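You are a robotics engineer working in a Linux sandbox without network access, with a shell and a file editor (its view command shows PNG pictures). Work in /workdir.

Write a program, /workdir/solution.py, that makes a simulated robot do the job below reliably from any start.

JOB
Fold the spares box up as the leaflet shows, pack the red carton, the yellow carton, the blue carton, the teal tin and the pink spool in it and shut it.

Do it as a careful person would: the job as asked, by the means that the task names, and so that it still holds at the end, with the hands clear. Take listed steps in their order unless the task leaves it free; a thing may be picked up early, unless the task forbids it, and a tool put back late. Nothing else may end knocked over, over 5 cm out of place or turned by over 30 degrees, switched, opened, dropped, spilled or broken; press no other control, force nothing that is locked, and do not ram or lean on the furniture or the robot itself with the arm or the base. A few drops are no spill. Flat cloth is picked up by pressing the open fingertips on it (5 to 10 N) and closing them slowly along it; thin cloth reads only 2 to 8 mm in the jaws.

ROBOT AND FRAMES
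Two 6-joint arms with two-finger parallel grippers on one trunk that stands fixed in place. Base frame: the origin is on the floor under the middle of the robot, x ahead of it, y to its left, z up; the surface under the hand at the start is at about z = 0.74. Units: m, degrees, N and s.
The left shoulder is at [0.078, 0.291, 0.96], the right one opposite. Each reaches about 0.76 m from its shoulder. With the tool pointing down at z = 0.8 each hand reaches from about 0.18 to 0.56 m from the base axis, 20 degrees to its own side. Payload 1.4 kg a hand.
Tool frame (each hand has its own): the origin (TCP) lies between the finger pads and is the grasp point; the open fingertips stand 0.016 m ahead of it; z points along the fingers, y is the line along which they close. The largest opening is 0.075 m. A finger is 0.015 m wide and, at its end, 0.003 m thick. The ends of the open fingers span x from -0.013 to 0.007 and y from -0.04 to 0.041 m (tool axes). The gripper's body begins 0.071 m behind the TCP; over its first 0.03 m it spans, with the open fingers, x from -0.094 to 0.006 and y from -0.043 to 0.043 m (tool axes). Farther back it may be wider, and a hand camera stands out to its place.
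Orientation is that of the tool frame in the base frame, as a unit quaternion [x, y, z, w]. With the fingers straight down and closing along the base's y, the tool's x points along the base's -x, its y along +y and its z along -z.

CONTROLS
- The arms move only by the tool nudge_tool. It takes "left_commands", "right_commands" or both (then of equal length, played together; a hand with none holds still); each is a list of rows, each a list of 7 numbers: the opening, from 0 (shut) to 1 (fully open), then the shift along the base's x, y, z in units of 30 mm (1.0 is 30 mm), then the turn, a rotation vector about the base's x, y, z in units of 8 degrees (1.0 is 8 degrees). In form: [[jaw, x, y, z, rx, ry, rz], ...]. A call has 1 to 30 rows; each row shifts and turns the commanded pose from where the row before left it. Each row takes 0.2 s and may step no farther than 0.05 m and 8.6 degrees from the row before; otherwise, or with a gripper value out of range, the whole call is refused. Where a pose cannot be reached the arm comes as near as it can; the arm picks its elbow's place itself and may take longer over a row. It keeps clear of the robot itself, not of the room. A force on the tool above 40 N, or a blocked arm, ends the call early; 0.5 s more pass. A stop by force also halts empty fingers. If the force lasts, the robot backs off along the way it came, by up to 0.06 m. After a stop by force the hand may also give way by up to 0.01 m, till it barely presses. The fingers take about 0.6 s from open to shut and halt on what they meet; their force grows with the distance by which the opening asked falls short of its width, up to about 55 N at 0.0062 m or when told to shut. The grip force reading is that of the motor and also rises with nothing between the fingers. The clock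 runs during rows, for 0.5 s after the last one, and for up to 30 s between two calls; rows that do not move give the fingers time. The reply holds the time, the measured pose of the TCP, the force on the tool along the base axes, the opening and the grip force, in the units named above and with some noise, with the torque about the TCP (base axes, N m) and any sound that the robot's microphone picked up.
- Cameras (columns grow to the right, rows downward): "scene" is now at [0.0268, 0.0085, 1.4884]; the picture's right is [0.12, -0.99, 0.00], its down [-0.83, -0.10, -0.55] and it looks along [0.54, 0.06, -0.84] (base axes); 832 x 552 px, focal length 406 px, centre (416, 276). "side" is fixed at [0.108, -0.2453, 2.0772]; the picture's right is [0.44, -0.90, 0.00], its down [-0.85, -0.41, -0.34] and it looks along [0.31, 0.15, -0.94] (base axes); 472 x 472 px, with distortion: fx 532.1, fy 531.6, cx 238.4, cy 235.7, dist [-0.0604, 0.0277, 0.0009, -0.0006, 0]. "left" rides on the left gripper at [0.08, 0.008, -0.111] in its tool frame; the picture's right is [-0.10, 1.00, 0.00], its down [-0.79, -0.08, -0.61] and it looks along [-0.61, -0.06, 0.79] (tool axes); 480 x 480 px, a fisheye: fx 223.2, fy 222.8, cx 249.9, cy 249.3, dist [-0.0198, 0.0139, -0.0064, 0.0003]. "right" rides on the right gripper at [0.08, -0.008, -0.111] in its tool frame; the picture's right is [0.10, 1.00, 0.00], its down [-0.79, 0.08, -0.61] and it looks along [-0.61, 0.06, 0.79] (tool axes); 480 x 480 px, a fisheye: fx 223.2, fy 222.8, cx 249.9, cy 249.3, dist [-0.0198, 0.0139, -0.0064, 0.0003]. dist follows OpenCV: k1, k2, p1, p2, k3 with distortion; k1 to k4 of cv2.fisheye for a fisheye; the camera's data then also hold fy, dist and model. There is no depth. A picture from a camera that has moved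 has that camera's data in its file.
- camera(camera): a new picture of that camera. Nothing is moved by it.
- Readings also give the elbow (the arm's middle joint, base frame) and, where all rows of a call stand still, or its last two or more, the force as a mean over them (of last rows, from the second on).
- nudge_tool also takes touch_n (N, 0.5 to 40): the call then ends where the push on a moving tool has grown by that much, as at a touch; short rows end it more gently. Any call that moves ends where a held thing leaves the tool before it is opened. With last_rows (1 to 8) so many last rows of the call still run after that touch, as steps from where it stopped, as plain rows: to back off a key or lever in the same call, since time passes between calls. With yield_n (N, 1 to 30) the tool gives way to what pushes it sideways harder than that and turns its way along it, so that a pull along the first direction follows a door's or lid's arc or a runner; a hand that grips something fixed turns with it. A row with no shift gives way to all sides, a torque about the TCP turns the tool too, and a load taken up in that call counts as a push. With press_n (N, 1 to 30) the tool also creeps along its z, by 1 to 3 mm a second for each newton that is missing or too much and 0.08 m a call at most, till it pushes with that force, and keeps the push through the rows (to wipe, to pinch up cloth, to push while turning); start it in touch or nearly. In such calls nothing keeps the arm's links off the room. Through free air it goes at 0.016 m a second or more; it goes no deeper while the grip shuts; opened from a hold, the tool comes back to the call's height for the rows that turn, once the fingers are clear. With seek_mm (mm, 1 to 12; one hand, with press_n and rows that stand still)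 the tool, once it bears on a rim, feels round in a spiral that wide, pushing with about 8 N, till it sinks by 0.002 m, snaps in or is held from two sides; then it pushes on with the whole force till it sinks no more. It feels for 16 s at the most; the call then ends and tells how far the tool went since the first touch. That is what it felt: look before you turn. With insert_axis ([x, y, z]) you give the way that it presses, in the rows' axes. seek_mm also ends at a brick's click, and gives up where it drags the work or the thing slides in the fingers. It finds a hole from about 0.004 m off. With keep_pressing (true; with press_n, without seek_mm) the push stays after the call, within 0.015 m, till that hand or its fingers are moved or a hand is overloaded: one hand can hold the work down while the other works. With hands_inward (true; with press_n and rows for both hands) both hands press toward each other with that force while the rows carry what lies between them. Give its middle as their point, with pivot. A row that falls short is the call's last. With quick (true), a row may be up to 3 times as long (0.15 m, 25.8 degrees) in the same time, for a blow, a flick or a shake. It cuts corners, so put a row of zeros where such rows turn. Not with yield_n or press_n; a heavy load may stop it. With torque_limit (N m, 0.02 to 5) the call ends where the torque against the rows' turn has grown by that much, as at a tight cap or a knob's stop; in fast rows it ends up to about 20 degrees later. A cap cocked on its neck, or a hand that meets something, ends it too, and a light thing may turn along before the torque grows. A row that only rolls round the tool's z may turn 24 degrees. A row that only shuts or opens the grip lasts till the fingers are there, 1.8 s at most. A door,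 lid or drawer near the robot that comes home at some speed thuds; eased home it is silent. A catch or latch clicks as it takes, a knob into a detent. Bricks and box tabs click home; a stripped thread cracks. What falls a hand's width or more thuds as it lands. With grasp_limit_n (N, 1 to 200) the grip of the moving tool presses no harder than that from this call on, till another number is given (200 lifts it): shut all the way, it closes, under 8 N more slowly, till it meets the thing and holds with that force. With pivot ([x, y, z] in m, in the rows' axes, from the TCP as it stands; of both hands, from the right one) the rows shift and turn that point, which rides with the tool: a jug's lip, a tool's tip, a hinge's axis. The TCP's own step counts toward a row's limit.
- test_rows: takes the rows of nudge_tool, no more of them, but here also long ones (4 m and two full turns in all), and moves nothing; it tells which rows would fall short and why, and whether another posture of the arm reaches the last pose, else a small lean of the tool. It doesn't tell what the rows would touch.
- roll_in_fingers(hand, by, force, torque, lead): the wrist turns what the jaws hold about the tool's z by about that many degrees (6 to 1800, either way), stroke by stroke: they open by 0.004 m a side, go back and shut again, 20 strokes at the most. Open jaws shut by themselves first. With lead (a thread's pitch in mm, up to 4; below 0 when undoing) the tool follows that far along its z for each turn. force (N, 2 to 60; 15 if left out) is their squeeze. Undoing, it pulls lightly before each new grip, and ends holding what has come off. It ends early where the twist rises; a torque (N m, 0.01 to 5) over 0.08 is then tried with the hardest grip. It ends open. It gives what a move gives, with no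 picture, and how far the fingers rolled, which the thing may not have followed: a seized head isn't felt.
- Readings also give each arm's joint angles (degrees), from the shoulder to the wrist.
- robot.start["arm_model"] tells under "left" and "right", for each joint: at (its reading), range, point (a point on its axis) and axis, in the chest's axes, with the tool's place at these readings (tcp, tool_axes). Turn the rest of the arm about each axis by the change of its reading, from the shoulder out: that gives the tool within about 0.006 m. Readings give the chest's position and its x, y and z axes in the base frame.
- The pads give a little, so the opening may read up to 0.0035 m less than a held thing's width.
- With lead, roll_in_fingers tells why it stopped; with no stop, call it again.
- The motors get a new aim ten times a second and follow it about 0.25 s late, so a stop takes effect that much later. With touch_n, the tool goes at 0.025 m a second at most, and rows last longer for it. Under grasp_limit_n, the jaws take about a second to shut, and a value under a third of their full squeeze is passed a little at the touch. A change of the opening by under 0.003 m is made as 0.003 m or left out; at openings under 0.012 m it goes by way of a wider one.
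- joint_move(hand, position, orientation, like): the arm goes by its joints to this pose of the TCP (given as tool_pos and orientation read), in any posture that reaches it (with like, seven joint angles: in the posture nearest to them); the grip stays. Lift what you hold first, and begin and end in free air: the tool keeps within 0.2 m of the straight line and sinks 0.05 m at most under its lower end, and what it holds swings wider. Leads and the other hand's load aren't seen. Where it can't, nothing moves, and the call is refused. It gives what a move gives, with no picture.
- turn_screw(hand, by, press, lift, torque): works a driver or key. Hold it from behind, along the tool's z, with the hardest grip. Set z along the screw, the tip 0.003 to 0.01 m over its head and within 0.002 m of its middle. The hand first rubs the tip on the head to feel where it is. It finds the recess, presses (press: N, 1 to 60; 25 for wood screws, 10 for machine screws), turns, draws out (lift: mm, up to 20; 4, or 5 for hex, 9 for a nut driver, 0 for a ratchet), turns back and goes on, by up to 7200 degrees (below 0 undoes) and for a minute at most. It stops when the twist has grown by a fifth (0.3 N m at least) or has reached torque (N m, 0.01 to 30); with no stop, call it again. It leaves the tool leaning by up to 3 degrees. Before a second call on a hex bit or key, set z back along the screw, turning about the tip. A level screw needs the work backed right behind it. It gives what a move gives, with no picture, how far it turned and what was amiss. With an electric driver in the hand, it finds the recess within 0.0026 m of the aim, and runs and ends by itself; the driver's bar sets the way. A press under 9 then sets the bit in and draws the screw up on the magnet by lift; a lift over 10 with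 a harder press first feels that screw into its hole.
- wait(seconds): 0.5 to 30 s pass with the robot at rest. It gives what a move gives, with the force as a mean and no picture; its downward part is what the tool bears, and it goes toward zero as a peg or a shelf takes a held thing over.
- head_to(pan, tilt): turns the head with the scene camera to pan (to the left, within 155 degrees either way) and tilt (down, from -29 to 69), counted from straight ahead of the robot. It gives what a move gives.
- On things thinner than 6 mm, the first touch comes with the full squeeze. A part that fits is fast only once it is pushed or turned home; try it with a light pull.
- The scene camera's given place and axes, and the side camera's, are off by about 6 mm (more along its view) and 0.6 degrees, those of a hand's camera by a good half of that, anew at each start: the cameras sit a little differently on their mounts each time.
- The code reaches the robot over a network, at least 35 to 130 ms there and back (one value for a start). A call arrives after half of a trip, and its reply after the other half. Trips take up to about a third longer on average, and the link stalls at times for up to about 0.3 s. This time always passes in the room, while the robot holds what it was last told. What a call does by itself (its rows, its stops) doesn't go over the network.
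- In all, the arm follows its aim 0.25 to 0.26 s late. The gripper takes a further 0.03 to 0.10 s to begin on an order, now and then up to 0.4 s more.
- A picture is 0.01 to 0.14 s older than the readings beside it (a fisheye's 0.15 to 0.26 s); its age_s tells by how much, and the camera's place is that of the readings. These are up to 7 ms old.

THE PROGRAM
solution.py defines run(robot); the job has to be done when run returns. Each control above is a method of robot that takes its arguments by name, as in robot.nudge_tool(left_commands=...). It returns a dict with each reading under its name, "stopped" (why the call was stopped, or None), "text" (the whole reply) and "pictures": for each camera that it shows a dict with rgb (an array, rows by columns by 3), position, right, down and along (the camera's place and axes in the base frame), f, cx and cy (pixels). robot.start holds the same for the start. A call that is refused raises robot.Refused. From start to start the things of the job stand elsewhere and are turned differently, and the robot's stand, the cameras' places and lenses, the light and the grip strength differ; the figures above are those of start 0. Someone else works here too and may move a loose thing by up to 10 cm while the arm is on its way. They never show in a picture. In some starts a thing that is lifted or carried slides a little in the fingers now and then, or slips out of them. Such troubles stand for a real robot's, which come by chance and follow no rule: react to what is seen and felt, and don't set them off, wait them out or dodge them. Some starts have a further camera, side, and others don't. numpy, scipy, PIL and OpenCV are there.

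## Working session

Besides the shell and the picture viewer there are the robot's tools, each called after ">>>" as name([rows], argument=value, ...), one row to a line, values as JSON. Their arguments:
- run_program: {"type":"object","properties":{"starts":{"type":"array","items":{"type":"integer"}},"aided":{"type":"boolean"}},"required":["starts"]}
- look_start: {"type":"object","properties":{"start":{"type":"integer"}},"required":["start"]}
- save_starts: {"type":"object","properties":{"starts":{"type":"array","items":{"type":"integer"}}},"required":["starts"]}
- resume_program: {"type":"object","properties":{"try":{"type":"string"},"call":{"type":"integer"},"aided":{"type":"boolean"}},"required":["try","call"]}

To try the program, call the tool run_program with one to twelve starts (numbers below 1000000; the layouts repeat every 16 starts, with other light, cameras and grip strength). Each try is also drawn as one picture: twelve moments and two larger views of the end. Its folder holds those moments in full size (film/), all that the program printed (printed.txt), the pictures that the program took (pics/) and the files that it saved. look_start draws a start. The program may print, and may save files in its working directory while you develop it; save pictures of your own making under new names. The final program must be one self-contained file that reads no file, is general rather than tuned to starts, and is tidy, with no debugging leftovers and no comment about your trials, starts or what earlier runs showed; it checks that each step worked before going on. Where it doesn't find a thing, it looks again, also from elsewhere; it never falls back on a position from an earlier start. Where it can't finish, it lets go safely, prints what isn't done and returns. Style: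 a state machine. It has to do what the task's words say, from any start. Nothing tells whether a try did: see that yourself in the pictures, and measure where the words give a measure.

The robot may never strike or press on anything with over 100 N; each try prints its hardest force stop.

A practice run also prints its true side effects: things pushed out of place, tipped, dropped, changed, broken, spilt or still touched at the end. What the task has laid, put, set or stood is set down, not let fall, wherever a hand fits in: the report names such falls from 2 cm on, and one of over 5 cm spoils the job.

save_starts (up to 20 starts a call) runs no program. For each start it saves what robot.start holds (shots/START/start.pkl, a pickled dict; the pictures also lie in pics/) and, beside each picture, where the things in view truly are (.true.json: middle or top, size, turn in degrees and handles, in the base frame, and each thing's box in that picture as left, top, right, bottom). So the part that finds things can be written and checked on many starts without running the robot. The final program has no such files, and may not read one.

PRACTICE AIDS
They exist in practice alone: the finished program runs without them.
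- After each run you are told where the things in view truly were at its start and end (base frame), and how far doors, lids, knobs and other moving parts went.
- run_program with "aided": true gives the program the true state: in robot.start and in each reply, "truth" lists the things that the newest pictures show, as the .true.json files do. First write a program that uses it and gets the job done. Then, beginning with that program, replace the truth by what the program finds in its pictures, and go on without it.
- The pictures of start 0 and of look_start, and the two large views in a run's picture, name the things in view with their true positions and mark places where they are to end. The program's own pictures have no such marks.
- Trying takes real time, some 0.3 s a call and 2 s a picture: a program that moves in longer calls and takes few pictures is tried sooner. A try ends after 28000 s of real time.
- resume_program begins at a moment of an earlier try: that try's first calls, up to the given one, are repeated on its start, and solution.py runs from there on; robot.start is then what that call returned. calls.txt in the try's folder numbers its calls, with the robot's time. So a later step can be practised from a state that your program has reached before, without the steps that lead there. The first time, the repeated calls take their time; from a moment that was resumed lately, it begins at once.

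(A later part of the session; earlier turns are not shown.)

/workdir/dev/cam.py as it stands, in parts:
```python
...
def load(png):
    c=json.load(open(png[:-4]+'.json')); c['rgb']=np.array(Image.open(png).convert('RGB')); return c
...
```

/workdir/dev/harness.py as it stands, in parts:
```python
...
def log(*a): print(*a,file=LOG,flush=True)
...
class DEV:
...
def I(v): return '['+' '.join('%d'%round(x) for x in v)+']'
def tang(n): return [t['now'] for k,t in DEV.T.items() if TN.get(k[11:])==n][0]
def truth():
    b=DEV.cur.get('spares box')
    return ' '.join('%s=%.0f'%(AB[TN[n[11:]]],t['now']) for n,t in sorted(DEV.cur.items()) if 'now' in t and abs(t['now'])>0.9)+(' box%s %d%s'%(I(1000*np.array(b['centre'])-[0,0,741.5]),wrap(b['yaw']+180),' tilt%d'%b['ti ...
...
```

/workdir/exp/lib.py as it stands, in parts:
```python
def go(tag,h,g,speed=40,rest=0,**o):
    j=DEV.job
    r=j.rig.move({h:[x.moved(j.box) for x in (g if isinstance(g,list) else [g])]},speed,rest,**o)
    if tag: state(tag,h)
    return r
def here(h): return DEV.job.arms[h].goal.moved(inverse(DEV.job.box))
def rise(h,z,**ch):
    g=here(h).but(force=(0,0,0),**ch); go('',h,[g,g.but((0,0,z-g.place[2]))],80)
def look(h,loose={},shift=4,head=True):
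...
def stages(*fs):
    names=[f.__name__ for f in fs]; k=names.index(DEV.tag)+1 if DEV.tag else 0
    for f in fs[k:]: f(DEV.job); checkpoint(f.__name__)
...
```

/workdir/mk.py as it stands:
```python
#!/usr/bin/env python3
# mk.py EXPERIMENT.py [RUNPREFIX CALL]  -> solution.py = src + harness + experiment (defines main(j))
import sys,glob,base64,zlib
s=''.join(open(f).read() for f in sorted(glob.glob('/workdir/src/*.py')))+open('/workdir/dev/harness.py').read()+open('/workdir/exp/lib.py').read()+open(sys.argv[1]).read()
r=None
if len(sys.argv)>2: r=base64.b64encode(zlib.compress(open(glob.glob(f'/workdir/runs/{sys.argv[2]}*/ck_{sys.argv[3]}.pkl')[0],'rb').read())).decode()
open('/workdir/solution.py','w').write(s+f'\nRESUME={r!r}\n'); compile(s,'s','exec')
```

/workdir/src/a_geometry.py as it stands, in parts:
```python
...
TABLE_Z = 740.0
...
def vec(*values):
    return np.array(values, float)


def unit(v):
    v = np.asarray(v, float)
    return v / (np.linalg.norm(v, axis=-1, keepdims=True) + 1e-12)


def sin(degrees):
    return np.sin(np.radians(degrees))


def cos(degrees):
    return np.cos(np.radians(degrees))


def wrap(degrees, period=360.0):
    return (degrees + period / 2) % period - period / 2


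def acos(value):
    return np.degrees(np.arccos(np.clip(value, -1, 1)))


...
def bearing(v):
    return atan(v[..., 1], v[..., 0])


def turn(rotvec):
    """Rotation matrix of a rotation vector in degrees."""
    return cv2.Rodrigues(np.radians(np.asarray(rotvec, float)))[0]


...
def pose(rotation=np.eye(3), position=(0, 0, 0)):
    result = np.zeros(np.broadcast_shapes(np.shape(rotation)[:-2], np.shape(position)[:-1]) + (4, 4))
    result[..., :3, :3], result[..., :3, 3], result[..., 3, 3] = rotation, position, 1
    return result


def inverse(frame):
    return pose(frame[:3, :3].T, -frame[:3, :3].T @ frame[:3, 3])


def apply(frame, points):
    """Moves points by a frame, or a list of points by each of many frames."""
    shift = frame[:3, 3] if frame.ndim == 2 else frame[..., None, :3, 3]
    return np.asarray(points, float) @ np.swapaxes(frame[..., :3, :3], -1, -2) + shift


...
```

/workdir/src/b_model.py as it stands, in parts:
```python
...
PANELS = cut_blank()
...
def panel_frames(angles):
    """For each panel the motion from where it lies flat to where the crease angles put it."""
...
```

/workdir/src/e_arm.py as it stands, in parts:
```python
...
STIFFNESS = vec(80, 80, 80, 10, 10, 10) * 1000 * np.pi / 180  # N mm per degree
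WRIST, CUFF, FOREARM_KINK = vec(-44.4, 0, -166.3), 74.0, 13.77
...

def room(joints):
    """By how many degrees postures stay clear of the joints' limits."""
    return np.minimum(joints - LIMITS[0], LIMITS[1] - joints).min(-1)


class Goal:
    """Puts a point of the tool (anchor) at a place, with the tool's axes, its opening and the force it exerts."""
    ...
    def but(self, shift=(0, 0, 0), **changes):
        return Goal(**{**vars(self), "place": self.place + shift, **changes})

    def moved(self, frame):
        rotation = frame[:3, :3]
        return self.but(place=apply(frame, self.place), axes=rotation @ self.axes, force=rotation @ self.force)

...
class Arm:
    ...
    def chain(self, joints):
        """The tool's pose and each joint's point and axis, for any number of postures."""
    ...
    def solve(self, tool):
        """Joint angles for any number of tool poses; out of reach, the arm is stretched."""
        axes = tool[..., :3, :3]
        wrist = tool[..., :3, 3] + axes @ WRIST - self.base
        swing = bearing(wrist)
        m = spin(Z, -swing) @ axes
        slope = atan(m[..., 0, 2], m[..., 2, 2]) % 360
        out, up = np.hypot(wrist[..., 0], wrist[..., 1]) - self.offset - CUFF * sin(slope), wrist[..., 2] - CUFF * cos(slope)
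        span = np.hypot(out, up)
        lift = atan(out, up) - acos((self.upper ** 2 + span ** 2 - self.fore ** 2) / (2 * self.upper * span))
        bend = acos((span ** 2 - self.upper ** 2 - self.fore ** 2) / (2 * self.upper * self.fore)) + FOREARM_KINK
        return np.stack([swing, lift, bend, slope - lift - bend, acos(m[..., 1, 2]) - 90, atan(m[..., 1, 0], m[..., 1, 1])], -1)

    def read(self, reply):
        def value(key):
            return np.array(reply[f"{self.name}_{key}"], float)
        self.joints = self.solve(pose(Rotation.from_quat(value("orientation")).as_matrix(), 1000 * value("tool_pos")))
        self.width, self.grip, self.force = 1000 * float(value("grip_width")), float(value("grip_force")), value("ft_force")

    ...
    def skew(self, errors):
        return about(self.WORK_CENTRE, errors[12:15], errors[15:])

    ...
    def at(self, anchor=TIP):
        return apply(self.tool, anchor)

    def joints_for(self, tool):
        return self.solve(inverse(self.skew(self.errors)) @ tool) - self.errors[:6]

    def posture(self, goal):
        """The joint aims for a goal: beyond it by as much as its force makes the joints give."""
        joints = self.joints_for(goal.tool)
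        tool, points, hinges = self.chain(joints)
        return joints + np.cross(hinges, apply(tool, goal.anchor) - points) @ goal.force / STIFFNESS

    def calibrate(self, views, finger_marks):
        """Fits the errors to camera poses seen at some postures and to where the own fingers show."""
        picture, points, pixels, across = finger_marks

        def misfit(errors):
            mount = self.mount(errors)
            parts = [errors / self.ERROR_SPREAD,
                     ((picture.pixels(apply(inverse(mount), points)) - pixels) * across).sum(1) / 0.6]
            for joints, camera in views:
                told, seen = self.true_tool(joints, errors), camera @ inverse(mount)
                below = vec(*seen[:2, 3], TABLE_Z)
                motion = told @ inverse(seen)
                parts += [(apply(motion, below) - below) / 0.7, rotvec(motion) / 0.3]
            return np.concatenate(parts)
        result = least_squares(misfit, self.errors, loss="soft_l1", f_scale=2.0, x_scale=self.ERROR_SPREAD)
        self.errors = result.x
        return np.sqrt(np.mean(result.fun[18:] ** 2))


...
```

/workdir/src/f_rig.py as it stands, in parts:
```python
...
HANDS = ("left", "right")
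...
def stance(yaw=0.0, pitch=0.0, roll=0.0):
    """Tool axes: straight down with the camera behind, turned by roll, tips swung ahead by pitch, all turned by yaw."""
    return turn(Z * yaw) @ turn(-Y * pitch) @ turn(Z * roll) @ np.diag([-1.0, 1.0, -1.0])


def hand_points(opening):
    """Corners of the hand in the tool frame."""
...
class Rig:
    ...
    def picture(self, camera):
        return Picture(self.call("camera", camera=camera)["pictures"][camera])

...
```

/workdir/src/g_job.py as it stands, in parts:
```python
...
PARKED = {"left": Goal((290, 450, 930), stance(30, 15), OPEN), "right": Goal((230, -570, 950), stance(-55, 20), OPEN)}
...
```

View /workdir/start0/pics/000_scene.png

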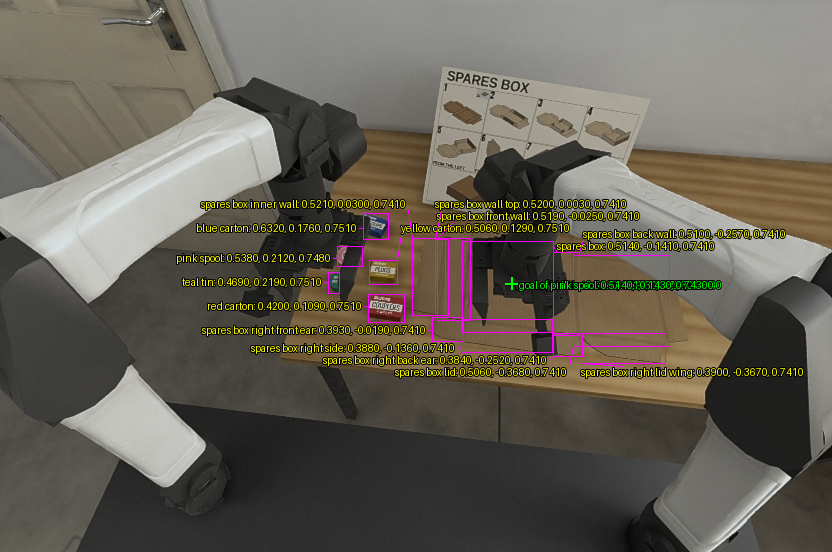

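```bash
cd /workdir && ls; ls /tmp/*.png; ls runs; python3 -c "
import json
for t in json.load(open('shots/11/pics/000_side.true.json')): print(t)" | cut -c1-420
```

```text
dev
exp
lg
mk.py
pics
runs
shots
solution.py
src
start0
/tmp/a.png
/tmp/b.png
/tmp/c.png
/tmp/m0.png
/tmp/m1.png
/tmp/m2.png
/tmp/m3.png
002_start7
003_start7
004_start11
005_start11
006_start11
007_start11
008_start11
009_start11
009_start22
010_start11
011_start11
012_start11
013_start11
014_start11
015_start11
016_start11
017_start11
018_start11
019_start11
020_start11
time_s
things
```

```bash
cd /workdir && python3 -c "
import json
for t in json.load(open('shots/11/pics/000_side.true.json'))['things']: print(t)" | cut -c1-420; ls runs/002_start7 runs/002_start7/pics runs/003_start7/pics | head -60
```

```text
{'name': 'spares box', 'centre': [0.439, -0.161, 0.741], 'size': [0.203, 0.183, 0.003], 'yaw': -179.0, 'tilt': 0, 'foot_top_z': [0.74, 0.743], 'box': [146, 205, 260, 303]}
{'name': 'red carton', 'centre': [0.283, 0.11, 0.751], 'size': [0.066, 0.044, 0.022], 'yaw': -91.0, 'tilt': 0, 'foot_top_z': [0.74, 0.762], 'box': [316, 259, 350, 294]}
{'name': 'spares box inside', 'top': [0.439, -0.163, 0.743], 'size': [0.176, 0.146], 'yaw': -179.0}
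{'name': 'yellow carton', 'centre': [0.372, 0.09, 0.751], 'size': [0.052, 0.04, 0.022], 'yaw': -105.0, 'tilt': 0, 'foot_top_z': [0.74, 0.762], 'box': [287, 283, 315, 313]}
{'name': 'blue carton', 'centre': [0.527, 0.086, 0.751], 'size': [0.062, 0.042, 0.022], 'yaw': -97.0, 'tilt': 0, 'foot_top_z': [0.74, 0.762], 'box': [236, 329, 269, 363]}
{'name': 'teal tin', 'centre': [0.365, 0.164, 0.751], 'size': [0.042, 0.042, 0.022], 'yaw': -97.0, 'tilt': 0, 'foot_top_z': [0.74, 0.762], 'box': [317, 308, 337, 327]}
{'name': 'pink spool', 'centre': [0.477, 0.172, 0.748], 'size': [0.054, 0.054, 0.016], 'yaw': -100.0, 'tilt': 0, 'foot_top_z': [0.74, 0.756], 'box': [283, 345, 308, 370]}
{'name': 'spares box right side', 'centre': [0.313, -0.163, 0.741], 'moves': 'turns', 'axis': [-0.02, 1.0, 0.0], 'pivot': [0.338, -0.163, 0.741], 'now': 0.0, 'shut_open': [90.0, 0.0], 'box': [219, 191, 273, 241]}
{'name': 'spares box right back ear', 'centre': [0.316, -0.279, 0.741], 'handles': [[0.32, -0.3, 0.741]], 'moves': 'turns', 'axis': [-1.0, -0.02, 0.0], 'pivot': [0.314, -0.251, 0.741], 'now': 0.0, 'shut_open': [90.0, 0.0]}
{'name': 'spares box right front ear', 'centre': [0.311, -0.046, 0.741], 'handles': [[0.315, -0.023, 0.741]], 'moves': 'turns', 'axis': [1.0, 0.02, 0.0], 'pivot': [0.311, -0.075, 0.741], 'now': -0.0, 'shut_open': [90.0, 0.0], 'box': [260, 227, 288, 256]}
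{'name': 'spares box back wall', 'centre': [0.442, -0.277, 0.741], 'moves': 'turns', 'axis': [-1.0, -0.02, 0.0], 'pivot': [0.441, -0.252, 0.741], 'now': -0.0, 'shut_open': [90.0, 0.0], 'box': [132, 201, 173, 250]}
{'name': 'spares box front wall', 'centre': [0.437, -0.045, 0.741], 'moves': 'turns', 'axis': [1.0, 0.02, 0.0], 'pivot': [0.438, -0.069, 0.741], 'now': -0.0, 'shut_open': [90.0, 0.0], 'box': [201, 241, 276, 319]}
{'name': 'spares box wall top', 'centre': [0.437, -0.017, 0.741], 'moves': 'turns', 'axis': [1.0, 0.02, 0.0], 'pivot': [0.437, -0.02, 0.741], 'now': -0.0, 'shut_open': [90.0, 0.0], 'box': [217, 256, 276, 319]}
{'name': 'spares box inner wall', 'centre': [0.436, 0.011, 0.741], 'handles': [[0.436, 0.027, 0.741]], 'moves': 'turns', 'axis': [1.0, 0.02, 0.0], 'pivot': [0.437, -0.014, 0.741], 'now': 0.0, 'shut_open': [90.0, 0.0], 'box': [219, 258, 290, 332]}
{'name': 'spares box left side', 'centre': [0.566, -0.159, 0.741], 'moves': 'turns', 'axis': [0.02, -1.0, 0.0], 'pivot': [0.541, -0.159, 0.741], 'now': 0.0, 'shut_open': [90.0, 0.0], 'box': [132, 252, 200, 318]}
{'name': 'spares box left back ear', 'centre': [0.568, -0.274, 0.741], 'handles': [[0.558, -0.295, 0.741]], 'moves': 'turns', 'axis': [-1.0, -0.02, 0.0], 'pivot': [0.568, -0.247, 0.741], 'now': 0.0, 'shut_open': [90.0, 0.0], 'box': [119, 237, 146, 265]}
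runs/002_start7:
pics

runs/002_start7/pics:
000_left.json
000_left.png
000_right.json
000_right.png
000_scene.json
000_scene.png
000_side.json
000_side.png

runs/003_start7/pics:
000_left.json
000_left.png
000_right.json
000_right.png
000_scene.json
000_scene.png
000_side.json
000_side.png
003_scene.json
003_scene.png
004_side.json
004_side.png
007_right.json
007_right.png
010_right.json
010_right.png
012_right.json
012_right.png
014_right.json
014_right.png
016_right.json
016_right.png
019_right.json
019_right.png
021_right.json
021_right.png
023_right.json
023_right.png
026_right.json
026_right.png
028_right.json
028_right.png
```

```bash
cd /workdir && python3 -c "
from PIL import Image
import glob
fs=sorted(glob.glob('runs/003_start7/pics/0*_right.png'))[1:]+['runs/003_start7/pics/003_scene.png']
W=Image.new('RGB',(1500,600))
for i,f in enumerate(fs): W.paste(Image.open(f).resize((300,300)),(i%5*300,i//5*300))
W.save('/tmp/a.png')"
```

```text
(no output)
```

View /tmp/a.png

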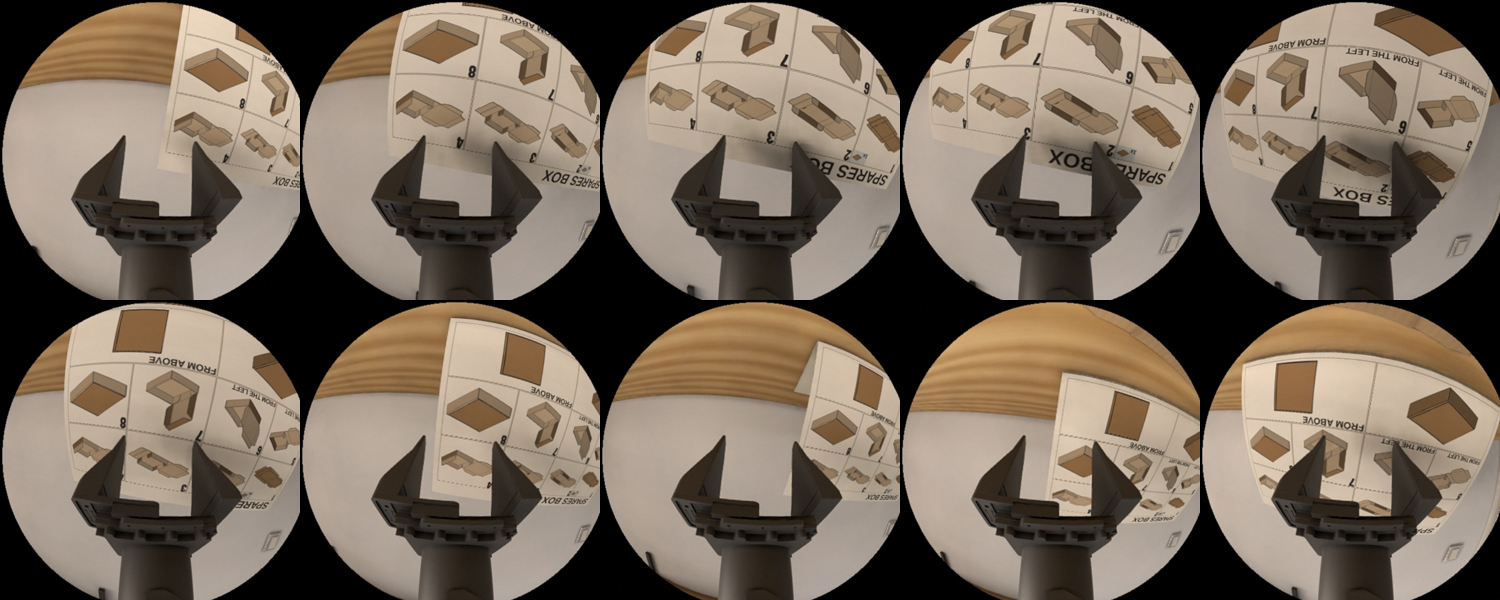

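```bash
cd /workdir && python3 -c "
from PIL import Image
import glob
fs=sorted(glob.glob('runs/003_start7/pics/0*_right.png'))[1:]
W=Image.new('RGB',(1500,460))
W.paste(Image.open(fs[3]).crop((70,50,420,190)).rotate(180).resize((1150,460),Image.BICUBIC),(0,0))
W.paste(Image.open(fs[5]).crop((160,10,290,180)).rotate(180).resize((350,460),Image.BICUBIC),(1150,0))
W.save('/tmp/a.png')"
```

```text
(no output)
```

View /tmp/a.png

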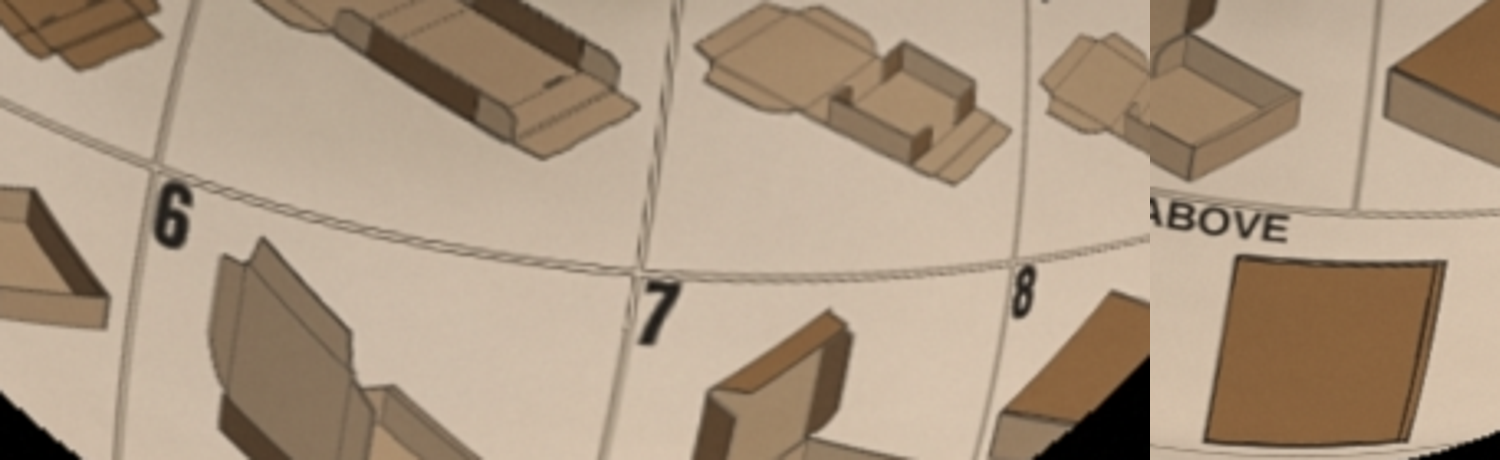

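```bash
cd /workdir && cat dev/t8.py; ./lg 020 | head -60
```

```text
exec(open('/workdir/dev/vis.py').read())
import re,collections
s=pickle.load(open('shots/11/start.pkl','rb'))
A={h:Arm(h,s) for h in ('left','right')}
data=pickle.load(open('runs/019_start11/tr.pkl','rb'))
AA=[];DD=[];cnt=collections.Counter();FREE=[]
for P,o,r in data:
    m=re.findall(r'(left|right) hand would fall short: [^(]*\(row (\d+): ([^;]*);',r['text'])
    if not m: cnt['ok',len(P)]+=1; FREE+=[(P['left'][-1],P['right'][-1],o['left'],o['right'])] if len(P)==2 else []; continue
    h,k,why=min(m,key=lambda a:int(a[1])); k=int(k)-1; cnt[h,why,k>0]+=1
    if k==0: continue
    if 'other arm' in why and len(P)==2: AA.append(((P['left'][k]+P['left'][k-1])/2,(P['right'][k]+P['right'][k-1])/2,o['left'],o['right']))
    if 'body' in why and len(P)==1: DD.append(((P['right'][k]+P['right'][k-1])/2,o['right']))
print(cnt)

def frames(h,T):
    q=A[h].solve(T); _,p,ax=A[h].chain(q)
    cz=unit(p[:,4]-p[:,3]); C=pose(np.stack([ax[:,4],ax[:,3],cz],-1),p[:,4])
    fz=unit(p[:,3]-p[:,2]); F=pose(np.stack([np.cross(ax[:,3],fz),ax[:,3],fz],-1),p[:,3])
    return F,C,T
B0=[(0,0,0,-120,35,0),(0,0,0,-60,35,0),(0,0,15,0,38,0),(1,-40,0,-45,35,0),(1,-55,0,0,35,0),(2,-44,0,-166,35,0),(2,-44,0,-120,33,0),(2,-15,30,-65,20,0),(2,-72,30,-65,22,0),(2,-15,12,-50,16,1),(2,-65,12,-55,16,1),(2,-12,3,-10,12,1),(2,0,1,10,6,1),(2,82,0,-115,24,0),(2,35,0,-111,10,0)]
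B0=np.array(B0,float); fr=B0[:,0].astype(int)
def balls(F,o,x):
    out=[]
    for sg in(1,-1):
        for k,b in enumerate(x):
            T=F[fr[k]]; out.append(T[:,:3,3]+T[:,:3,:3]@(b[:3]*[1,sg,1])+T[:,:3,1]*(sg*37.5*B0[k,5]*o)[:,None])
    return np.stack(out,1),np.tile(x[:,3],2)
FL=frames('left',np.array([a[0] for a in AA]));FR=frames('right',np.array([a[1] for a in AA])); oL=np.array([a[2] for a in AA]);oR=np.array([a[3] for a in AA])
FD=frames('right',np.array([a[0] for a in DD])); oD=np.array([a[1] for a in DD])
def ev(z):
    x=z[:-3].reshape(-1,4); L,r=balls(FL,oL,x); R,_=balls(FR,oR,x)
    g=(np.linalg.norm(L[:,:,None]-R[:,None],axis=-1)-r[:,None]-r).reshape(len(L),-1)
    Bd,_=balls(FD,oD,x); d=np.stack([Bd[...,0]-z[-3],Bd[...,2]-z[-2],-Bd[...,1]-z[-1]],-1)
    return g,np.linalg.norm(np.maximum(d,0),axis=-1)+np.minimum(d.max(-1),0)-r,Bd
z0=np.r_[B0[:,1:5].ravel(),175,860,450]
res=least_squares(lambda z:np.r_[ev(z)[0].min(1),ev(z)[1].min(1),(z-z0)*.15],z0,loss='cauchy',f_scale=5,max_nfev=40)
z=res.x; print(np.c_[fr,z[:-3].reshape(-1,4)],z[-3:]); g,d,Bd=ev(z)
print(np.percentile(g.min(1),[0,2,10,50,90,98,100]),np.percentile(d.min(1),[0,2,10,50,90,98,100]))
for i in np.argsort(-d.min(1))[:12]: print(int(d[i].min()),d[i].argmin()%15,Bd[i,d[i].argmin()],FD[2][i,:3,3],FD[1][i,:3,3])
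== 020_start11
left 8 0.9750693589732696 [ 0.7  0.4  0.4 -1.6  1.2 -0.5  0.5  0.2 -0.3  0.   3.3 -4.4  0.3 -0.4 -0.   0.7  2.5  3.4]
right 8 1.0725483989569733 [ 1.3  0.4  1.   2.6  3.5 -0.6  0.   0.1  0.1  0.3  0.7  5.5  0.4 -0.2  0.6 24.3  5.3  4.6]
CHECKPOINT 39 cal t=76
43 drag R[-22.4 -61.3   3.2] F[4 0 10] w68.9 g0  box[426 -162 0] 1
  look 18 133 0.93 [ 0.3  5.7  0.1 -0.  -0.5  0.2] 
CHECKPOINT 46 dr t=88
50 sq R[-91.2   1.5   1.8] F[-3 2 24] w62.2 g15  box[421 -162 0] 1
51 p5 exp8 R[-90.    1.    1.6] F[-4 2 22] w61.8 g14 Sn=10 box[421 -162 0] 1
52 p12 exp17 R[-89.2   0.8   1.4] F[-8 0 21] w61.2 g10 Sn=19 box[421 -162 0] 1
53 p20 exp27 R[-87.9   0.4   0.4] F[-7 1 23] w60.1 g11 Sn=29 box[421 -162 0] 1
54 p30 exp40 R[-76.8   1.2  -6.2] F[-6 1 22] w32.8 g0 Sn=10 box[422 -162 0] 1
55 p42 exp55 R[-74.5   1.5 -11.9] F[-7 -1 20] w0.0 g1 Sn=10 box[422 -162 0] 1
56 end R[-87.6   1.3  -2.3] F[-2 1 22] w0.0 g2 Sn=10 box[422 -162 0] 1
  look 20 87 0.82 [ 0.3 -4.5 -1.7  0.1 -0.   0.5] Sn 16(10)
64 sq R[-78.7   1.    1.7] F[-3 2 23] w69.2 g15 Sn=10 box[422 -162 0] 1
65 p5 exp22 R[-77.4   1.    1.3] F[-6 1 23] w68.6 g12 Sn=18 box[422 -162 0] 1
66 p12 exp32 R[-76.7   0.7   1.2] F[-6 1 23] w67.2 g14 Sn=29 box[422 -162 0] 2
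67 p20 exp43 R[-76.2   0.7   0.4] F[-4 1 22] w64.4 g9 Sn=41 box[422 -162 0] 2
68 p30 exp58 R[-77.    1.1  -1.8] F[-6 0 20] w54.6 g6 Sn=49 box[427 -163 0] 1
69 p42 exp74 R[-81.    1.2  -4.1] F[-10 1 23] w44.9 g9 Sn=52 box[435 -163 0] 1
70 end R[-85.4   1.7  -0.9] F[0 2 22] w44.9 g8 Sn=54 box[435 -163 0] 1
  look 22 31 0.29 [-1.4 -0.4 -2.  -0.3 -0.1 -0.1] Sn 28(16)
78 sq R[-68.3   1.1   2. ] F[-1 1 22] w52.8 g12 Wn=1 Sn=16 box[439 -163 0] 0
79 p5 exp35 R[-74.4   0.2   1.6] F[-6 2 20] w52.2 g8 Wn=1 Sn=24 box[439 -163 0] 0
80 p12 exp46 R[-73.9  -0.2   0.8] F[-8 1 24] w50.8 g10 Wn=1 Sn=32 box[439 -163 0] 0
81 p20 exp59 R[-74.2  -0.   -0.3] F[-6 0 21] w44.4 g14 Wn=1 Sn=40 box[442 -164 0] 0
82 p30 exp75 R[-76.1  -0.2  -0.3] F[-9 -1 23] w44.0 g12 Wn=1 Sn=50 box[443 -164 0] 0
83 p42 exp94 R[-75.2   0.2  -1.4] F[-5 1 24] w43.6 g9 Wn=1 Sn=62 box[443 -164 0] 0
84 end R[-76.4   0.6  -1.1] F[0 1 22] w43.6 g9 Wn=1 Sn=62 box[443 -164 0] 0
  look 24 27 0.25 [ 0.1 -3.   0.7 -0.2 -0.2  0.3] Sn 39(33)
92 sq R[-55.5   1.9   2.9] F[-1 -1 20] w32.2 g6 Wn=1 Sn=48 box[443 -163 0] 0
93 p5 exp46 R[-58.1   1.6   0.7] F[-3 0 20] w2.4 g32 Wn=1 Sn=92 box[443 -163 0] 0
94 p12 exp59 R[-70.9   0.    0.7] F[-8 2 23] w2.8 g14 Wn=1 Sn=99 box[444 -163 0] 0
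95 p20 exp74 R[-70.1   0.4   0. ] F[-10 0 24] w3.1 g15 Wn=1 Sn=106 box[444 -163 0] 0
96 p30 exp95 R[-54.    0.2  -1.1] F[-9 -1 25] w3.8 g14 Wn=1 Sn=111 box[460 -163 0] 0
97 p42 exp132 R[-42.2   1.   -1.9] F[-11 -1 26] w6.8 g13 Wn=1 Sn=116 box[471 -162 0] 1
98 end R[-41.9   2.1  -2.8] F[2 0 25] w6.1 g9 Wn=1 Sn=117 box[471 -162 0] 1
  look 26 32 0.29 [ 2.7 -6.7 -0.6  0.  -0.4  0.6] Sn 60(66)
CHECKPOINT 102 near t=201
106 sq R[91.8  0.6 -3.8] F[3 0 21] w37.0 g4 Sn=66 box[451 -162 0] 3
107 p5 exp8 R[83.4  0.9 -6.3] F[7 1 20] w0.0 g0 Sn=66 box[451 -162 0] 3
108 p12 exp17 R[86.5  1.2 -5.5] F[7 2 19] w0.0 g0 Sn=66 box[439 -164 0] 4
109 p20 exp27 R[80.2  1.  -6. ] F[7 2 20] w0.0 g0 Sn=66 box[434 -164 0] 4
110 p30 exp40 R[75.9  0.5 -6.9] F[6 2 20] w0.0 g0 Sn=66 box[431 -165 0] 4
111 p45 exp58 R[ 72.5  -0.1 -11. ] F[8 1 19] w0.0 g0 Sn=66 box[430 -165 0] 4
112 end R[75.5 -1.5 -6.6] F[0 0 22] w0.0 g0 Sn=66 box[430 -165 0] 4
  look 28 98 0.84 [ 1.4 16.8 -1.9 -0.1  0.3  0.9] Sf -0(0)
120 sq R[86.1  1.6 -3. ] F[3 0 20] w64.2 g10  box[428 -166 0] 4
121 p5 exp8 R[78.4 -1.  -4.5] F[7 1 22] w63.7 g15 Sf=10 box[428 -166 0] 4
122 p12 exp17 R[76.4 -1.2 -5. ] F[7 1 22] w63.0 g11 Sf=18 Sn=66 box[428 -166 0] 4
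123 p20 exp27 R[70.3 -2.8 -7.3] F[7 0 21] w49.0 g0 Sf=8 Sn=66 box[427 -166 0] 4
124 p30 exp39 R[ 52.9  -4.3 -16.2] F[5 1 22] w0.0 g0 Sf=8 Sn=66 box[427 -166 0] 4
125 p45 exp58 R[ 70.6  -2.4 -12.2] F[7 2 21] w0.0 g0 Sf=8 Sn=66 box[427 -165 0] 4
126 end R[73.9 -2.5 -7. ] F[2 0 22] w0.0 g0 Sf=8 Sn=66 box[427 -165 0] 4
  look 30 98 0.86 [ 0.4  1.1  3.2 -0.3  0.4  0.3] Sf 7(8)
134 sq R[73.4 -0.4 -3.8] F[3 0 21] w64.6 g11 Sf=8 Sn=66 box[423 -166 0] 5
135 p5 exp12 R[70.8 -1.2 -4.3] F[8 1 20] w64.1 g9 Sf=16 Sn=66 box[423 -166 0] 5
136 p12 exp22 R[68.6 -1.4 -4.7] F[8 1 22] w63.2 g12 Sf=25 Sn=66 box[423 -166 0] 5
137 p20 exp33 R[67.5 -1.5 -6.3] F[9 1 20] w55.0 g7 Sf=32 Sn=66 box[419 -167 0] 5
```

```bash
cd /workdir && python3 - <<'E'
import re
s=open('src/e_arm.py').read()
s=s.replace('''        bend = acos((span ** 2 - self.upper ** 2 - self.fore ** 2) / (2 * self.upper * self.fore)) + FOREARM_KINK
''','''        bend = acos((span ** 2 - self.upper ** 2 - self.fore ** 2) / (2 * self.upper * self.fore)) + FOREARM_KINK
        bend = bend - np.maximum(span - self.upper - self.fore, 0)
''').replace("out of reach, the arm is stretched.","out of reach, the elbow passes its limit.")
a=s.index("    def posture(self, goal):"); b=s.index("    def calibrate")
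s=s[:a]+'''    def postures(self, goals):
        """The joints at some goals, and their aims: beyond by as much as the goals' forces make them give."""
        joints = self.joints_for(np.array([goal.tool for goal in goals]))
        tools, points, hinges = self.chain(joints)
        levers = apply(tools, [[goal.anchor] for goal in goals]) - points
        return joints, joints + (np.cross(hinges, levers) * [[goal.force] for goal in goals]).sum(-1) / STIFFNESS

    def posture(self, goal):
        return self.postures([goal])[1][0]

    def balls(self, joints, openings):
        """Centres of the balls that stand for the arm's bulk, for a list of postures."""
        tools, points, hinges = self.chain(joints + self.errors[:6])
        elbow, cuff, wrist = points[:, 2], points[:, 3], points[:, 4]
        limb = [cuff + (elbow - cuff) * share for share in (1, 0.7, 0.45, 0.22, 0)] + [wrist - 65 * hinges[:, 4]]
        hand = HAND_BALLS[:, :3] + np.reshape(openings, (-1, 1, 1)) / 2 * HAND_BALLS[:, 4:] * Y
        return apply(self.skew(self.errors), np.concatenate([np.stack(limb, 1), apply(tools, hand)], 1))

'''+s[b:]
s=s.replace('''

def room(joints):''','''# balls that fill the hand, the fingers' ends last: centre in the tool frame, radius, and the jaw they ride on
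HAND_BALLS = np.array(
    [(-40, 0, -168, 37, 0), (-44, 0, -133, 33, 0), (-65, 0, -92, 28, 0), (-20, 0, -92, 28, 0), (35, 0, -111, 12, 0), (84, 0, -115, 21, 0)]
    + [(x, s * y, z, radius, s * rides) for x, y, z, radius, rides in (
        (-6, 38, -64, 14, 0), (-44, 38, -64, 14, 0), (-82, 38, -64, 14, 0), (-8, 13, -56, 15, 1), (-45, 13, -54, 15, 1),
        (-80, 6, -56, 12, 1), (-4, 8, -33, 10, 1), (-38, 7, -33, 10, 1), (-1, 3, -11, 6, 1), (-22, 3, -11, 6, 1), (-1, 1, 10, 4, 1))
       for s in (-1, 1)], float)
RADII = np.r_[50, 32, 32, 34, 52, 40, HAND_BALLS[:, 3]]


def room(joints):''')
open('src/e_arm.py','w').write(s)
E
cat > exp/lib2.py <<'E'

def soft(v): return np.maximum(v,0)
def family(names):
    out=set(names)
    for n,p in PANELS.items():
        if p.parent in out: out.add(n)
    return out
def card_gap(j,balls,moving=()):
    fr=panel_frames(j.angles); skip=family(moving); gap=np.full(balls.shape[:-1],999.)
    for n,P in PANELS.items():
        if n in skip or apply(fr[n],np.c_[P.corners,np.zeros(len(P.corners))])[:,2].max()<12: continue
        q=apply(inverse(j.box@fr[n]),balls)
        gap=np.minimum(gap,np.linalg.norm(q-np.clip(q,(*P.corners.min(0),0),(*P.corners.max(0),3)),axis=-1)-RADII)
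    return gap
def faults(j,paths,moving=()):
    f={}; B={}
    for h,goals in paths.items():
        A=j.arms[h]; goals=[g.moved(j.box) for g in goals]; q,aim=A.postures(goals)
        b=B[h]=A.balls(q,[g.opening for g in goals])
        f[h[0]+'joint']=soft(9-np.minimum(room(q),room(aim)+4))
        d=np.stack([b[...,0]-169,b[...,2]-871,np.abs(b[...,1])-436],-1)
        f[h[0]+'deck']=0.4*soft(20-(np.linalg.norm(soft(d),axis=-1)+np.minimum(d.max(-1),0)-RADII).min(1))
        f[h[0]+'table']=0.5*soft(TABLE_Z+18-(b[:,:-10,2]-RADII[:-10]).min(1))
        g=card_gap(j,b,moving); f[h[0]+'card']=0.4*soft(np.maximum(14-g[:,:-10].min(1),6-g[:,-10:].min(1)))
    if len(B)==2:
        l,r=B['left'],B['right']
        f['arms']=0.25*soft(35-(np.linalg.norm(l[:,:,None]-r[:,None],axis=-1)-RADII-RADII[:,None]).min((1,2)))
    return f
def choose(make,nominal,scale,options=((),),moving=(),quiet=False):
    j=DEV.job; nominal,scale=vec(*nominal),vec(*scale); best=None
    for opt in options:
        def res(x): return np.concatenate([x,x**3/4,*faults(j,make(*opt,*(nominal+scale*x)),moving).values()])
        r=least_squares(res,np.full(len(scale),.1),diff_step=None,max_nfev=25,ftol=1e-2,xtol=1e-3)
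        if best is None or r.cost<best[0]: best=(r.cost,opt,nominal+scale*r.x)
    paths=make(*best[1],*best[2])
    if not quiet: log('  plan',make.__name__,'%.1f'%best[0],best[1],I(best[2]),{k:round(float(v.max()),1) for k,v in faults(j,paths,moving).items() if v.max()>.5})
    return paths
def upright(yaw,lean=(0,0)):
    """jaws' y axis at bearing 90+yaw, camera at bearing 180+yaw; body leans toward lean (degrees along u,v)"""
    return turn(np.cross(Z,(*lean[:2],0)))@stance(yaw)
def jaw(sign,w): return vec(0,sign*w/2,15.5)
def height(j):
    fr=panel_frames(j.angles)
    return max(apply(fr[n],np.c_[P.corners,np.zeros(len(P.corners))])[:,2].max() for n,P in PANELS.items())
def travel(h,g,speed=150):
    j=DEV.job; top=max(height(j),25)+25; A=j.arms[h]
    def high(g):
        g=g.but(force=(0,0,0)); return g.but(Z*max(0,top-apply(g.tool,hand_points(g.opening))[:,2].min()))
    a=here(h)
    if high(a).place[2]>a.place[2]+3: go('',h,[a.but(force=(0,0,0)),high(a)],90)
    go('',h,high(g),speed,free=True)
def park(h): travel(h,PARKED[h].moved(inverse(DEV.job.box)))
def settle(h,g,n=2,tol=1.0,axes=(1,1,1),tag=''):
    j=DEV.job; A=j.arms[h]
    for k in range(n):
        e=(g.place-apply(inverse(j.box),A.at(g.anchor)))*axes
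        if np.linalg.norm(e)<tol: break
        go(tag,h,here(h).but(e),rest=1)
def hold(h,g):
    travel(h,g); go('',h,[g.but(Z*8,force=(0,0,0))],80); go('hold',h,[g.but(-Z*1.5,force=(0,0,0)),g],30)
def look2(h,loose={},shift=12):
    j=DEV.job; j.rig.picture('scene')
    for n in loose: j.angles[n]=tang(n)
    look(h,loose,shift,False); log('   ',truth())
def dragto(h,at,x,y,yaw=None,N=9):
    j=DEV.job; new=pose(j.box[:3,:3] if yaw is None else turn(Z*yaw),(x,y,TABLE_Z)); M=inverse(j.box)@new
    def dragging(yaw,lu,lv):
        g=Goal(at,upright(yaw,lu*vec(cos(yaw),sin(yaw))),70,force=-Z*N); return {h:[g,g.moved(M)]}
    a,b=choose(dragging,(0,0,0),(60,15,15))[h]
    hold(h,a); go('drag',h,b.but(force=b.force+0.4*N*unit(b.place-a.place)),60,rest=2); j.box=new; rise(h,80); look2(h)
def pinch(h,name,L,a=14,along=0,tilts=((5,14),(12,15),(20,16)),N=24):
    j=DEV.job; P=PANELS[name]; A=j.arms[h]; out=P.outward; c=P.hinge+np.abs(P.axis)*along+Z*1.5
    def G(sign,lean,phi,w,o=None,N=N,side=0):
        R=upright(wrap(bearing(-sign*out)-90),lean*P.axis)
        return Goal(c-out*(a+2.7),turn(P.axis*phi)@R,w if o is None else o,jaw(sign,w+5.4),-Z*N-out*side)
    w0=min(75,a+L+8); got=[]
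    def pinching(sign,lean): got[:]=sign,lean; return {h:[G(sign,lean,-3.5,w0),G(sign,lean,tilts[-1][0],w0)]}
    choose(pinching,(0,),(12,),((1,),(-1,)))
    def H(*p,**k): return G(*got,*p,**k)
    travel(h,H(-3.5,w0)); g=H(-3.5,w0,N=0)
    go('',h,g.but(Z*6),70,rest=2); settle(h,g.but(Z*6)); d=here(h).place-g.place-Z*6; d[2]=0
    go('',h,[g.but(d-Z*1.5),H(-3.5,w0)],30)
    go('sq',h,H(-3.5,a+L,a+L-8,side=2),rest=6,grasp_limit_n=13)
    for phi,S in tilts: go(f'p{phi}',h,H(phi,A.width-.6,A.width-6,side=3),grasp_limit_n=S)
    go('',h,H(phi*0.7,w0),rest=2,grasp_limit_n=200)
    go('',h,[H(phi*0.5,w0,N=0),H(0,w0,N=0).but(Z*75)],70,rest=1)
    look2(h,{name:8})
def other(h): return HANDS[h=='left']
def sweep(h,name,L,target,along0,hold0,T=220,holdscale=(25,25)):
    j=DEV.job; P=PANELS[name]; A=j.arms[h]; e=P.outward; rest=j.angles[name]; w=45; got=[]
    def G(sign,along,lam,lean,th,f=1):
        R=turn(-P.axis*lam)@upright(wrap(bearing(sign*e)-90),lean*P.axis); c=P.hinge+np.abs(P.axis)*along
        d=e*cos(th)+Z*sin(th); n=np.cross(P.axis,d); t=e*sin(lam)+Z*cos(lam); S=0.35*L
        s=np.interp(th,(rest+25,max(70,rest+26)),(min(S,L*sin(rest)/cos(lam)),S))
        F=np.interp(th,(rest,rest+15+0.45*rest),(0,1))*T/np.interp(th+lam,(80,100),(L,L-S))*n-d*np.interp(th,(20,70),(5,0))
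        return Goal(c+L*d-1.5*n-s*(t if th<90-lam else d),R,w,jaw(sign,w),f*F)
    def sweeping(sign,along,lam,lean,hu,hv,hy,hl):
        got[:]=sign,along,lam,lean
        return {h:[G(*got,t) for t in (rest,90,target)],other(h):[Goal(vec(hu,hv,3)+np.abs(P.axis)*(along-along0),upright(hy,-hl*vec(cos(hy),sin(hy))),60,force=-Z*22)]}
    H=choose(sweeping,(along0,12,0,*hold0,-50,15),(25,6,15,*holdscale,40,20),((1,),(-1,)),[name])[other(h)][0]
    S=G(*got,rest,0).but(e*9); travel(h,S); hold(other(h),H)
    go('',h,S.but(-Z*1.5*(rest<20)),60,rest=1); go('in',h,G(*got,rest).but(-Z*1*(rest<20)),25,rest=1)
    ths=list(np.arange(rest+8,target-4,9))+[target]
    go('mid',h,[G(*got,t) for t in ths if t<max(60,rest+9)]); go('top',h,[G(*got,t) for t in ths if t>=max(60,rest+9)],rest=2)
    settle(h,G(*got,target),axes=(0,0,1),tag='set')
    back=0.62*(target-15.5)-15
    go('',h,[G(*got,t,f) for t,f in zip(np.linspace(target,back,6),(.8,.6,.4,.2,0,0))],60)
    park(other(h)); rise(h,85); look2(h,{name:8})
E
cat > exp/e7.py <<'E'
def dr(j): pass
def dr2(j): dragto('right',(0,-60,3),400,-220,0)
def p1(j): pinch('right','far side',49.5); pinch('right','near side',49.5)
def s1(j): sweep('right','far side',49.5,143,10,(-50,35))
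def s2(j): sweep('right','near side',49.5,143,10,(50,35))
def main(j): stages(cal,dr,dr2,p1,s1,s2)
E
sed -i "s#open('/workdir/exp/lib.py').read()#open('/workdir/exp/lib.py').read()+open('/workdir/exp/lib2.py').read()#" mk.py && ./mk.py exp/e7.py 020 46
```

```text
(no output)
```

>>> resume_program(try="020_start11", call=46, aided=true)

```text
start 11: the program ran to its end; ended at 139 s after 25 calls; force stops 0; side effects: none; picture: runs/021_start11/film.png
truly, at the start (base frame, m): spares box middle [0.439, -0.161, 0.741], turned -179.0 degrees; red carton middle [0.283, 0.11, 0.751], turned -91.0 degrees; spares box inside top [0.439, -0.163, 0.743], turned -179.0 degrees; yellow carton middle [0.372, 0.09, 0.751], turned -105.0 degrees; blue carton middle [0.527, 0.086, 0.751], turned -97.0 degrees; teal tin middle [0.365, 0.164, 0.751], turned -97.0 degrees; pink spool middle [0.477, 0.172, 0.748], turned -100.0 degrees; spares box right side middle [0.313, -0.163, 0.741], turned to 0.0 degrees (shut 90.0, open 0.0); spares box right back ear middle [0.316, -0.279, 0.741], turned to 0.0 degrees (shut 90.0, open 0.0); spares box right front ear middle [0.311, -0.046, 0.741], turned to -0.0 degrees (shut 90.0, open 0.0); spares box back wall middle [0.442, -0.277, 0.741], turned to -0.0 degrees (shut 90.0, open 0.0); spares box front wall middle [0.437, -0.045, 0.741], turned to -0.0 degrees (shut 90.0, open 0.0); spares box wall top middle [0.437, -0.017, 0.741], turned to -0.0 degrees (shut 90.0, open 0.0); spares box inner wall middle [0.436, 0.011, 0.741], turned to 0.0 degrees (shut 90.0, open 0.0); spares box left side middle [0.566, -0.159, 0.741], turned to 0.0 degrees (shut 90.0, open 0.0); spares box left back ear middle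 [0.568, -0.274, 0.741], turned to 0.0 degrees (shut 90.0, open 0.0)
truly, at the end (base frame, m): spares box middle [0.404, -0.2, 0.742], turned -180.0 degrees; red carton middle [0.283, 0.11, 0.751], turned -91.0 degrees; spares box inside top [0.404, -0.201, 0.743], turned -180.0 degrees; yellow carton middle [0.372, 0.09, 0.751], turned -105.0 degrees; blue carton middle [0.527, 0.086, 0.751], turned -97.0 degrees; teal tin middle [0.365, 0.164, 0.751], turned -97.0 degrees; pink spool middle [0.477, 0.172, 0.748], turned -100.0 degrees; spares box right side middle [0.278, -0.2, 0.742], turned to 0.0 degrees (shut 90.0, open 0.0); spares box right back ear middle [0.279, -0.316, 0.742], turned to 0.0 degrees (shut 90.0, open 0.0); spares box right front ear middle [0.278, -0.083, 0.742], turned to 0.1 degrees (shut 90.0, open 0.0); spares box back wall middle [0.405, -0.316, 0.742], turned to 0.0 degrees (shut 90.0, open 0.0); spares box front wall middle [0.404, -0.083, 0.742], turned to 0.1 degrees (shut 90.0, open 0.0); spares box wall top middle [0.404, -0.056, 0.742], turned to -0.0 degrees (shut 90.0, open 0.0); spares box inner wall middle [0.404, -0.028, 0.742], turned to -0.0 degrees (shut 90.0, open 0.0); spares box right lid wing middle [0.29, -0.431, 0.742], turned to 0.0 degrees (shut 90.0, open 0.0); spares box left side middle [0.531, -0.199, 0.744], turned to 5.8 degrees (shut 90.0, open 0.0)
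truly, parts that move: spares box right side turns from 90 (shut) to 0 (open) degrees: 0 at the start, 0 to 0 on the way, 0 at the end; spares box right back ear turns from 90 (shut) to 0 (open) degrees: 0 at the start, 0 to 0 on the way, 0 at the end; spares box right front ear turns from 90 (shut) to 0 (open) degrees: -0 at the start, -0 to 0.1 on the way, 0.1 at the end; spares box back wall turns from 90 (shut) to 0 (open) degrees: -0 at the start, -0 to -0 on the way, 0 at the end; spares box front wall turns from 90 (shut) to 0 (open) degrees: -0 at the start, -0 to 0.1 on the way, 0.1 at the end; spares box wall top turns from 90 (shut) to 0 (open) degrees: -0 at the start, -0 to -0 on the way, -0 at the end; spares box inner wall turns from 90 (shut) to 0 (open) degrees: 0 at the start, 0 to 0 on the way, -0 at the end; spares box left side turns from 90 (shut) to 0 (open) degrees: 0 at the start, 0 to 18.6 on the way, 5.8 at the end
```

```bash
cd /workdir && ./lg
```

```text
== 021_start11
  plan dragging 0.0 () [0 0 0] {}
49 hold R[  0.5 -60.    1.9] F[0 0 7] w68.9 g0  box[425 -162 0] 1
50 drag R[ -30.8 -118.8    2.5] F[3 3 9] w69.1 g0  box[405 -200 0] 0
  look 1 151 0.87 [ 0.7 13.6 19.8  0.1 -0.5  0.3] 
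     box[405 -200 0] 0
CHECKPOINT 53 dr2 t=98
  plan pinching 0.0 (1,) [0] {}
59 sq R[87.6 -0.6 -2.7] F[3 1 21] w59.5 g10  box[408 -200 0] 0
60 p5 R[83.5 -0.2 -3.8] F[6 1 22] w59.0 g15 Sf=10 box[408 -200 0] 0
61 p12 R[82.1 -0.7 -3.7] F[7 2 19] w58.4 g12 Sf=19 box[407 -200 0] 0
62 p20 R[79.8 -0.8 -5. ] F[6 2 20] w54.0 g0 Sf=6 box[406 -200 0] 0
  look 3 112 0.91 [ 0.  -0.4  0.9  0.1  0.2  0.6] Sf 4(6)
    Sf=6 box[404 -200 0] 0
  plan pinching 0.0 (1,) [0] {}
   ! 71 ["right hand out of reach, approached as far as the arm can: row 16 (row 16: the arm would meet the robot's body; short by 0.006 m and 1.0 degrees)"]
n.py", line 980, in pinch
    go('',h,[g.but(d-Z*1.5),H(-3.5,w0)],30)
    ~~^^^^^^^^^^^^^^^^^^^^^^^^^^^^^^^^^^^^^
  File "solution.py", line 843, in go
    r=j.rig.move({h:[x.moved(j.box) for x in (g if isinstance(g,list) else [g])]},speed,rest,**o)
  File "solution.py", line 690, in move
    return self.play({hand: track + track[-1:] * rest for hand, track in tracks.items()}, options)
           ~~~~~~~~~^^^^^^^^^^^^^^^^^^^^^^^^^^^^^^^^^^^^^^^^^^^^^^^^^^^^^^^^^^^^^^^^^^^^^^^^^^^^^^
  File "solution.py", line 815, in play
    r=_play(self,tracks,options)
  File "solution.py", line 716, in play
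    raise Trouble("a hand fell short of its way")
<run_path>.Trouble: a hand fell short of its way
```

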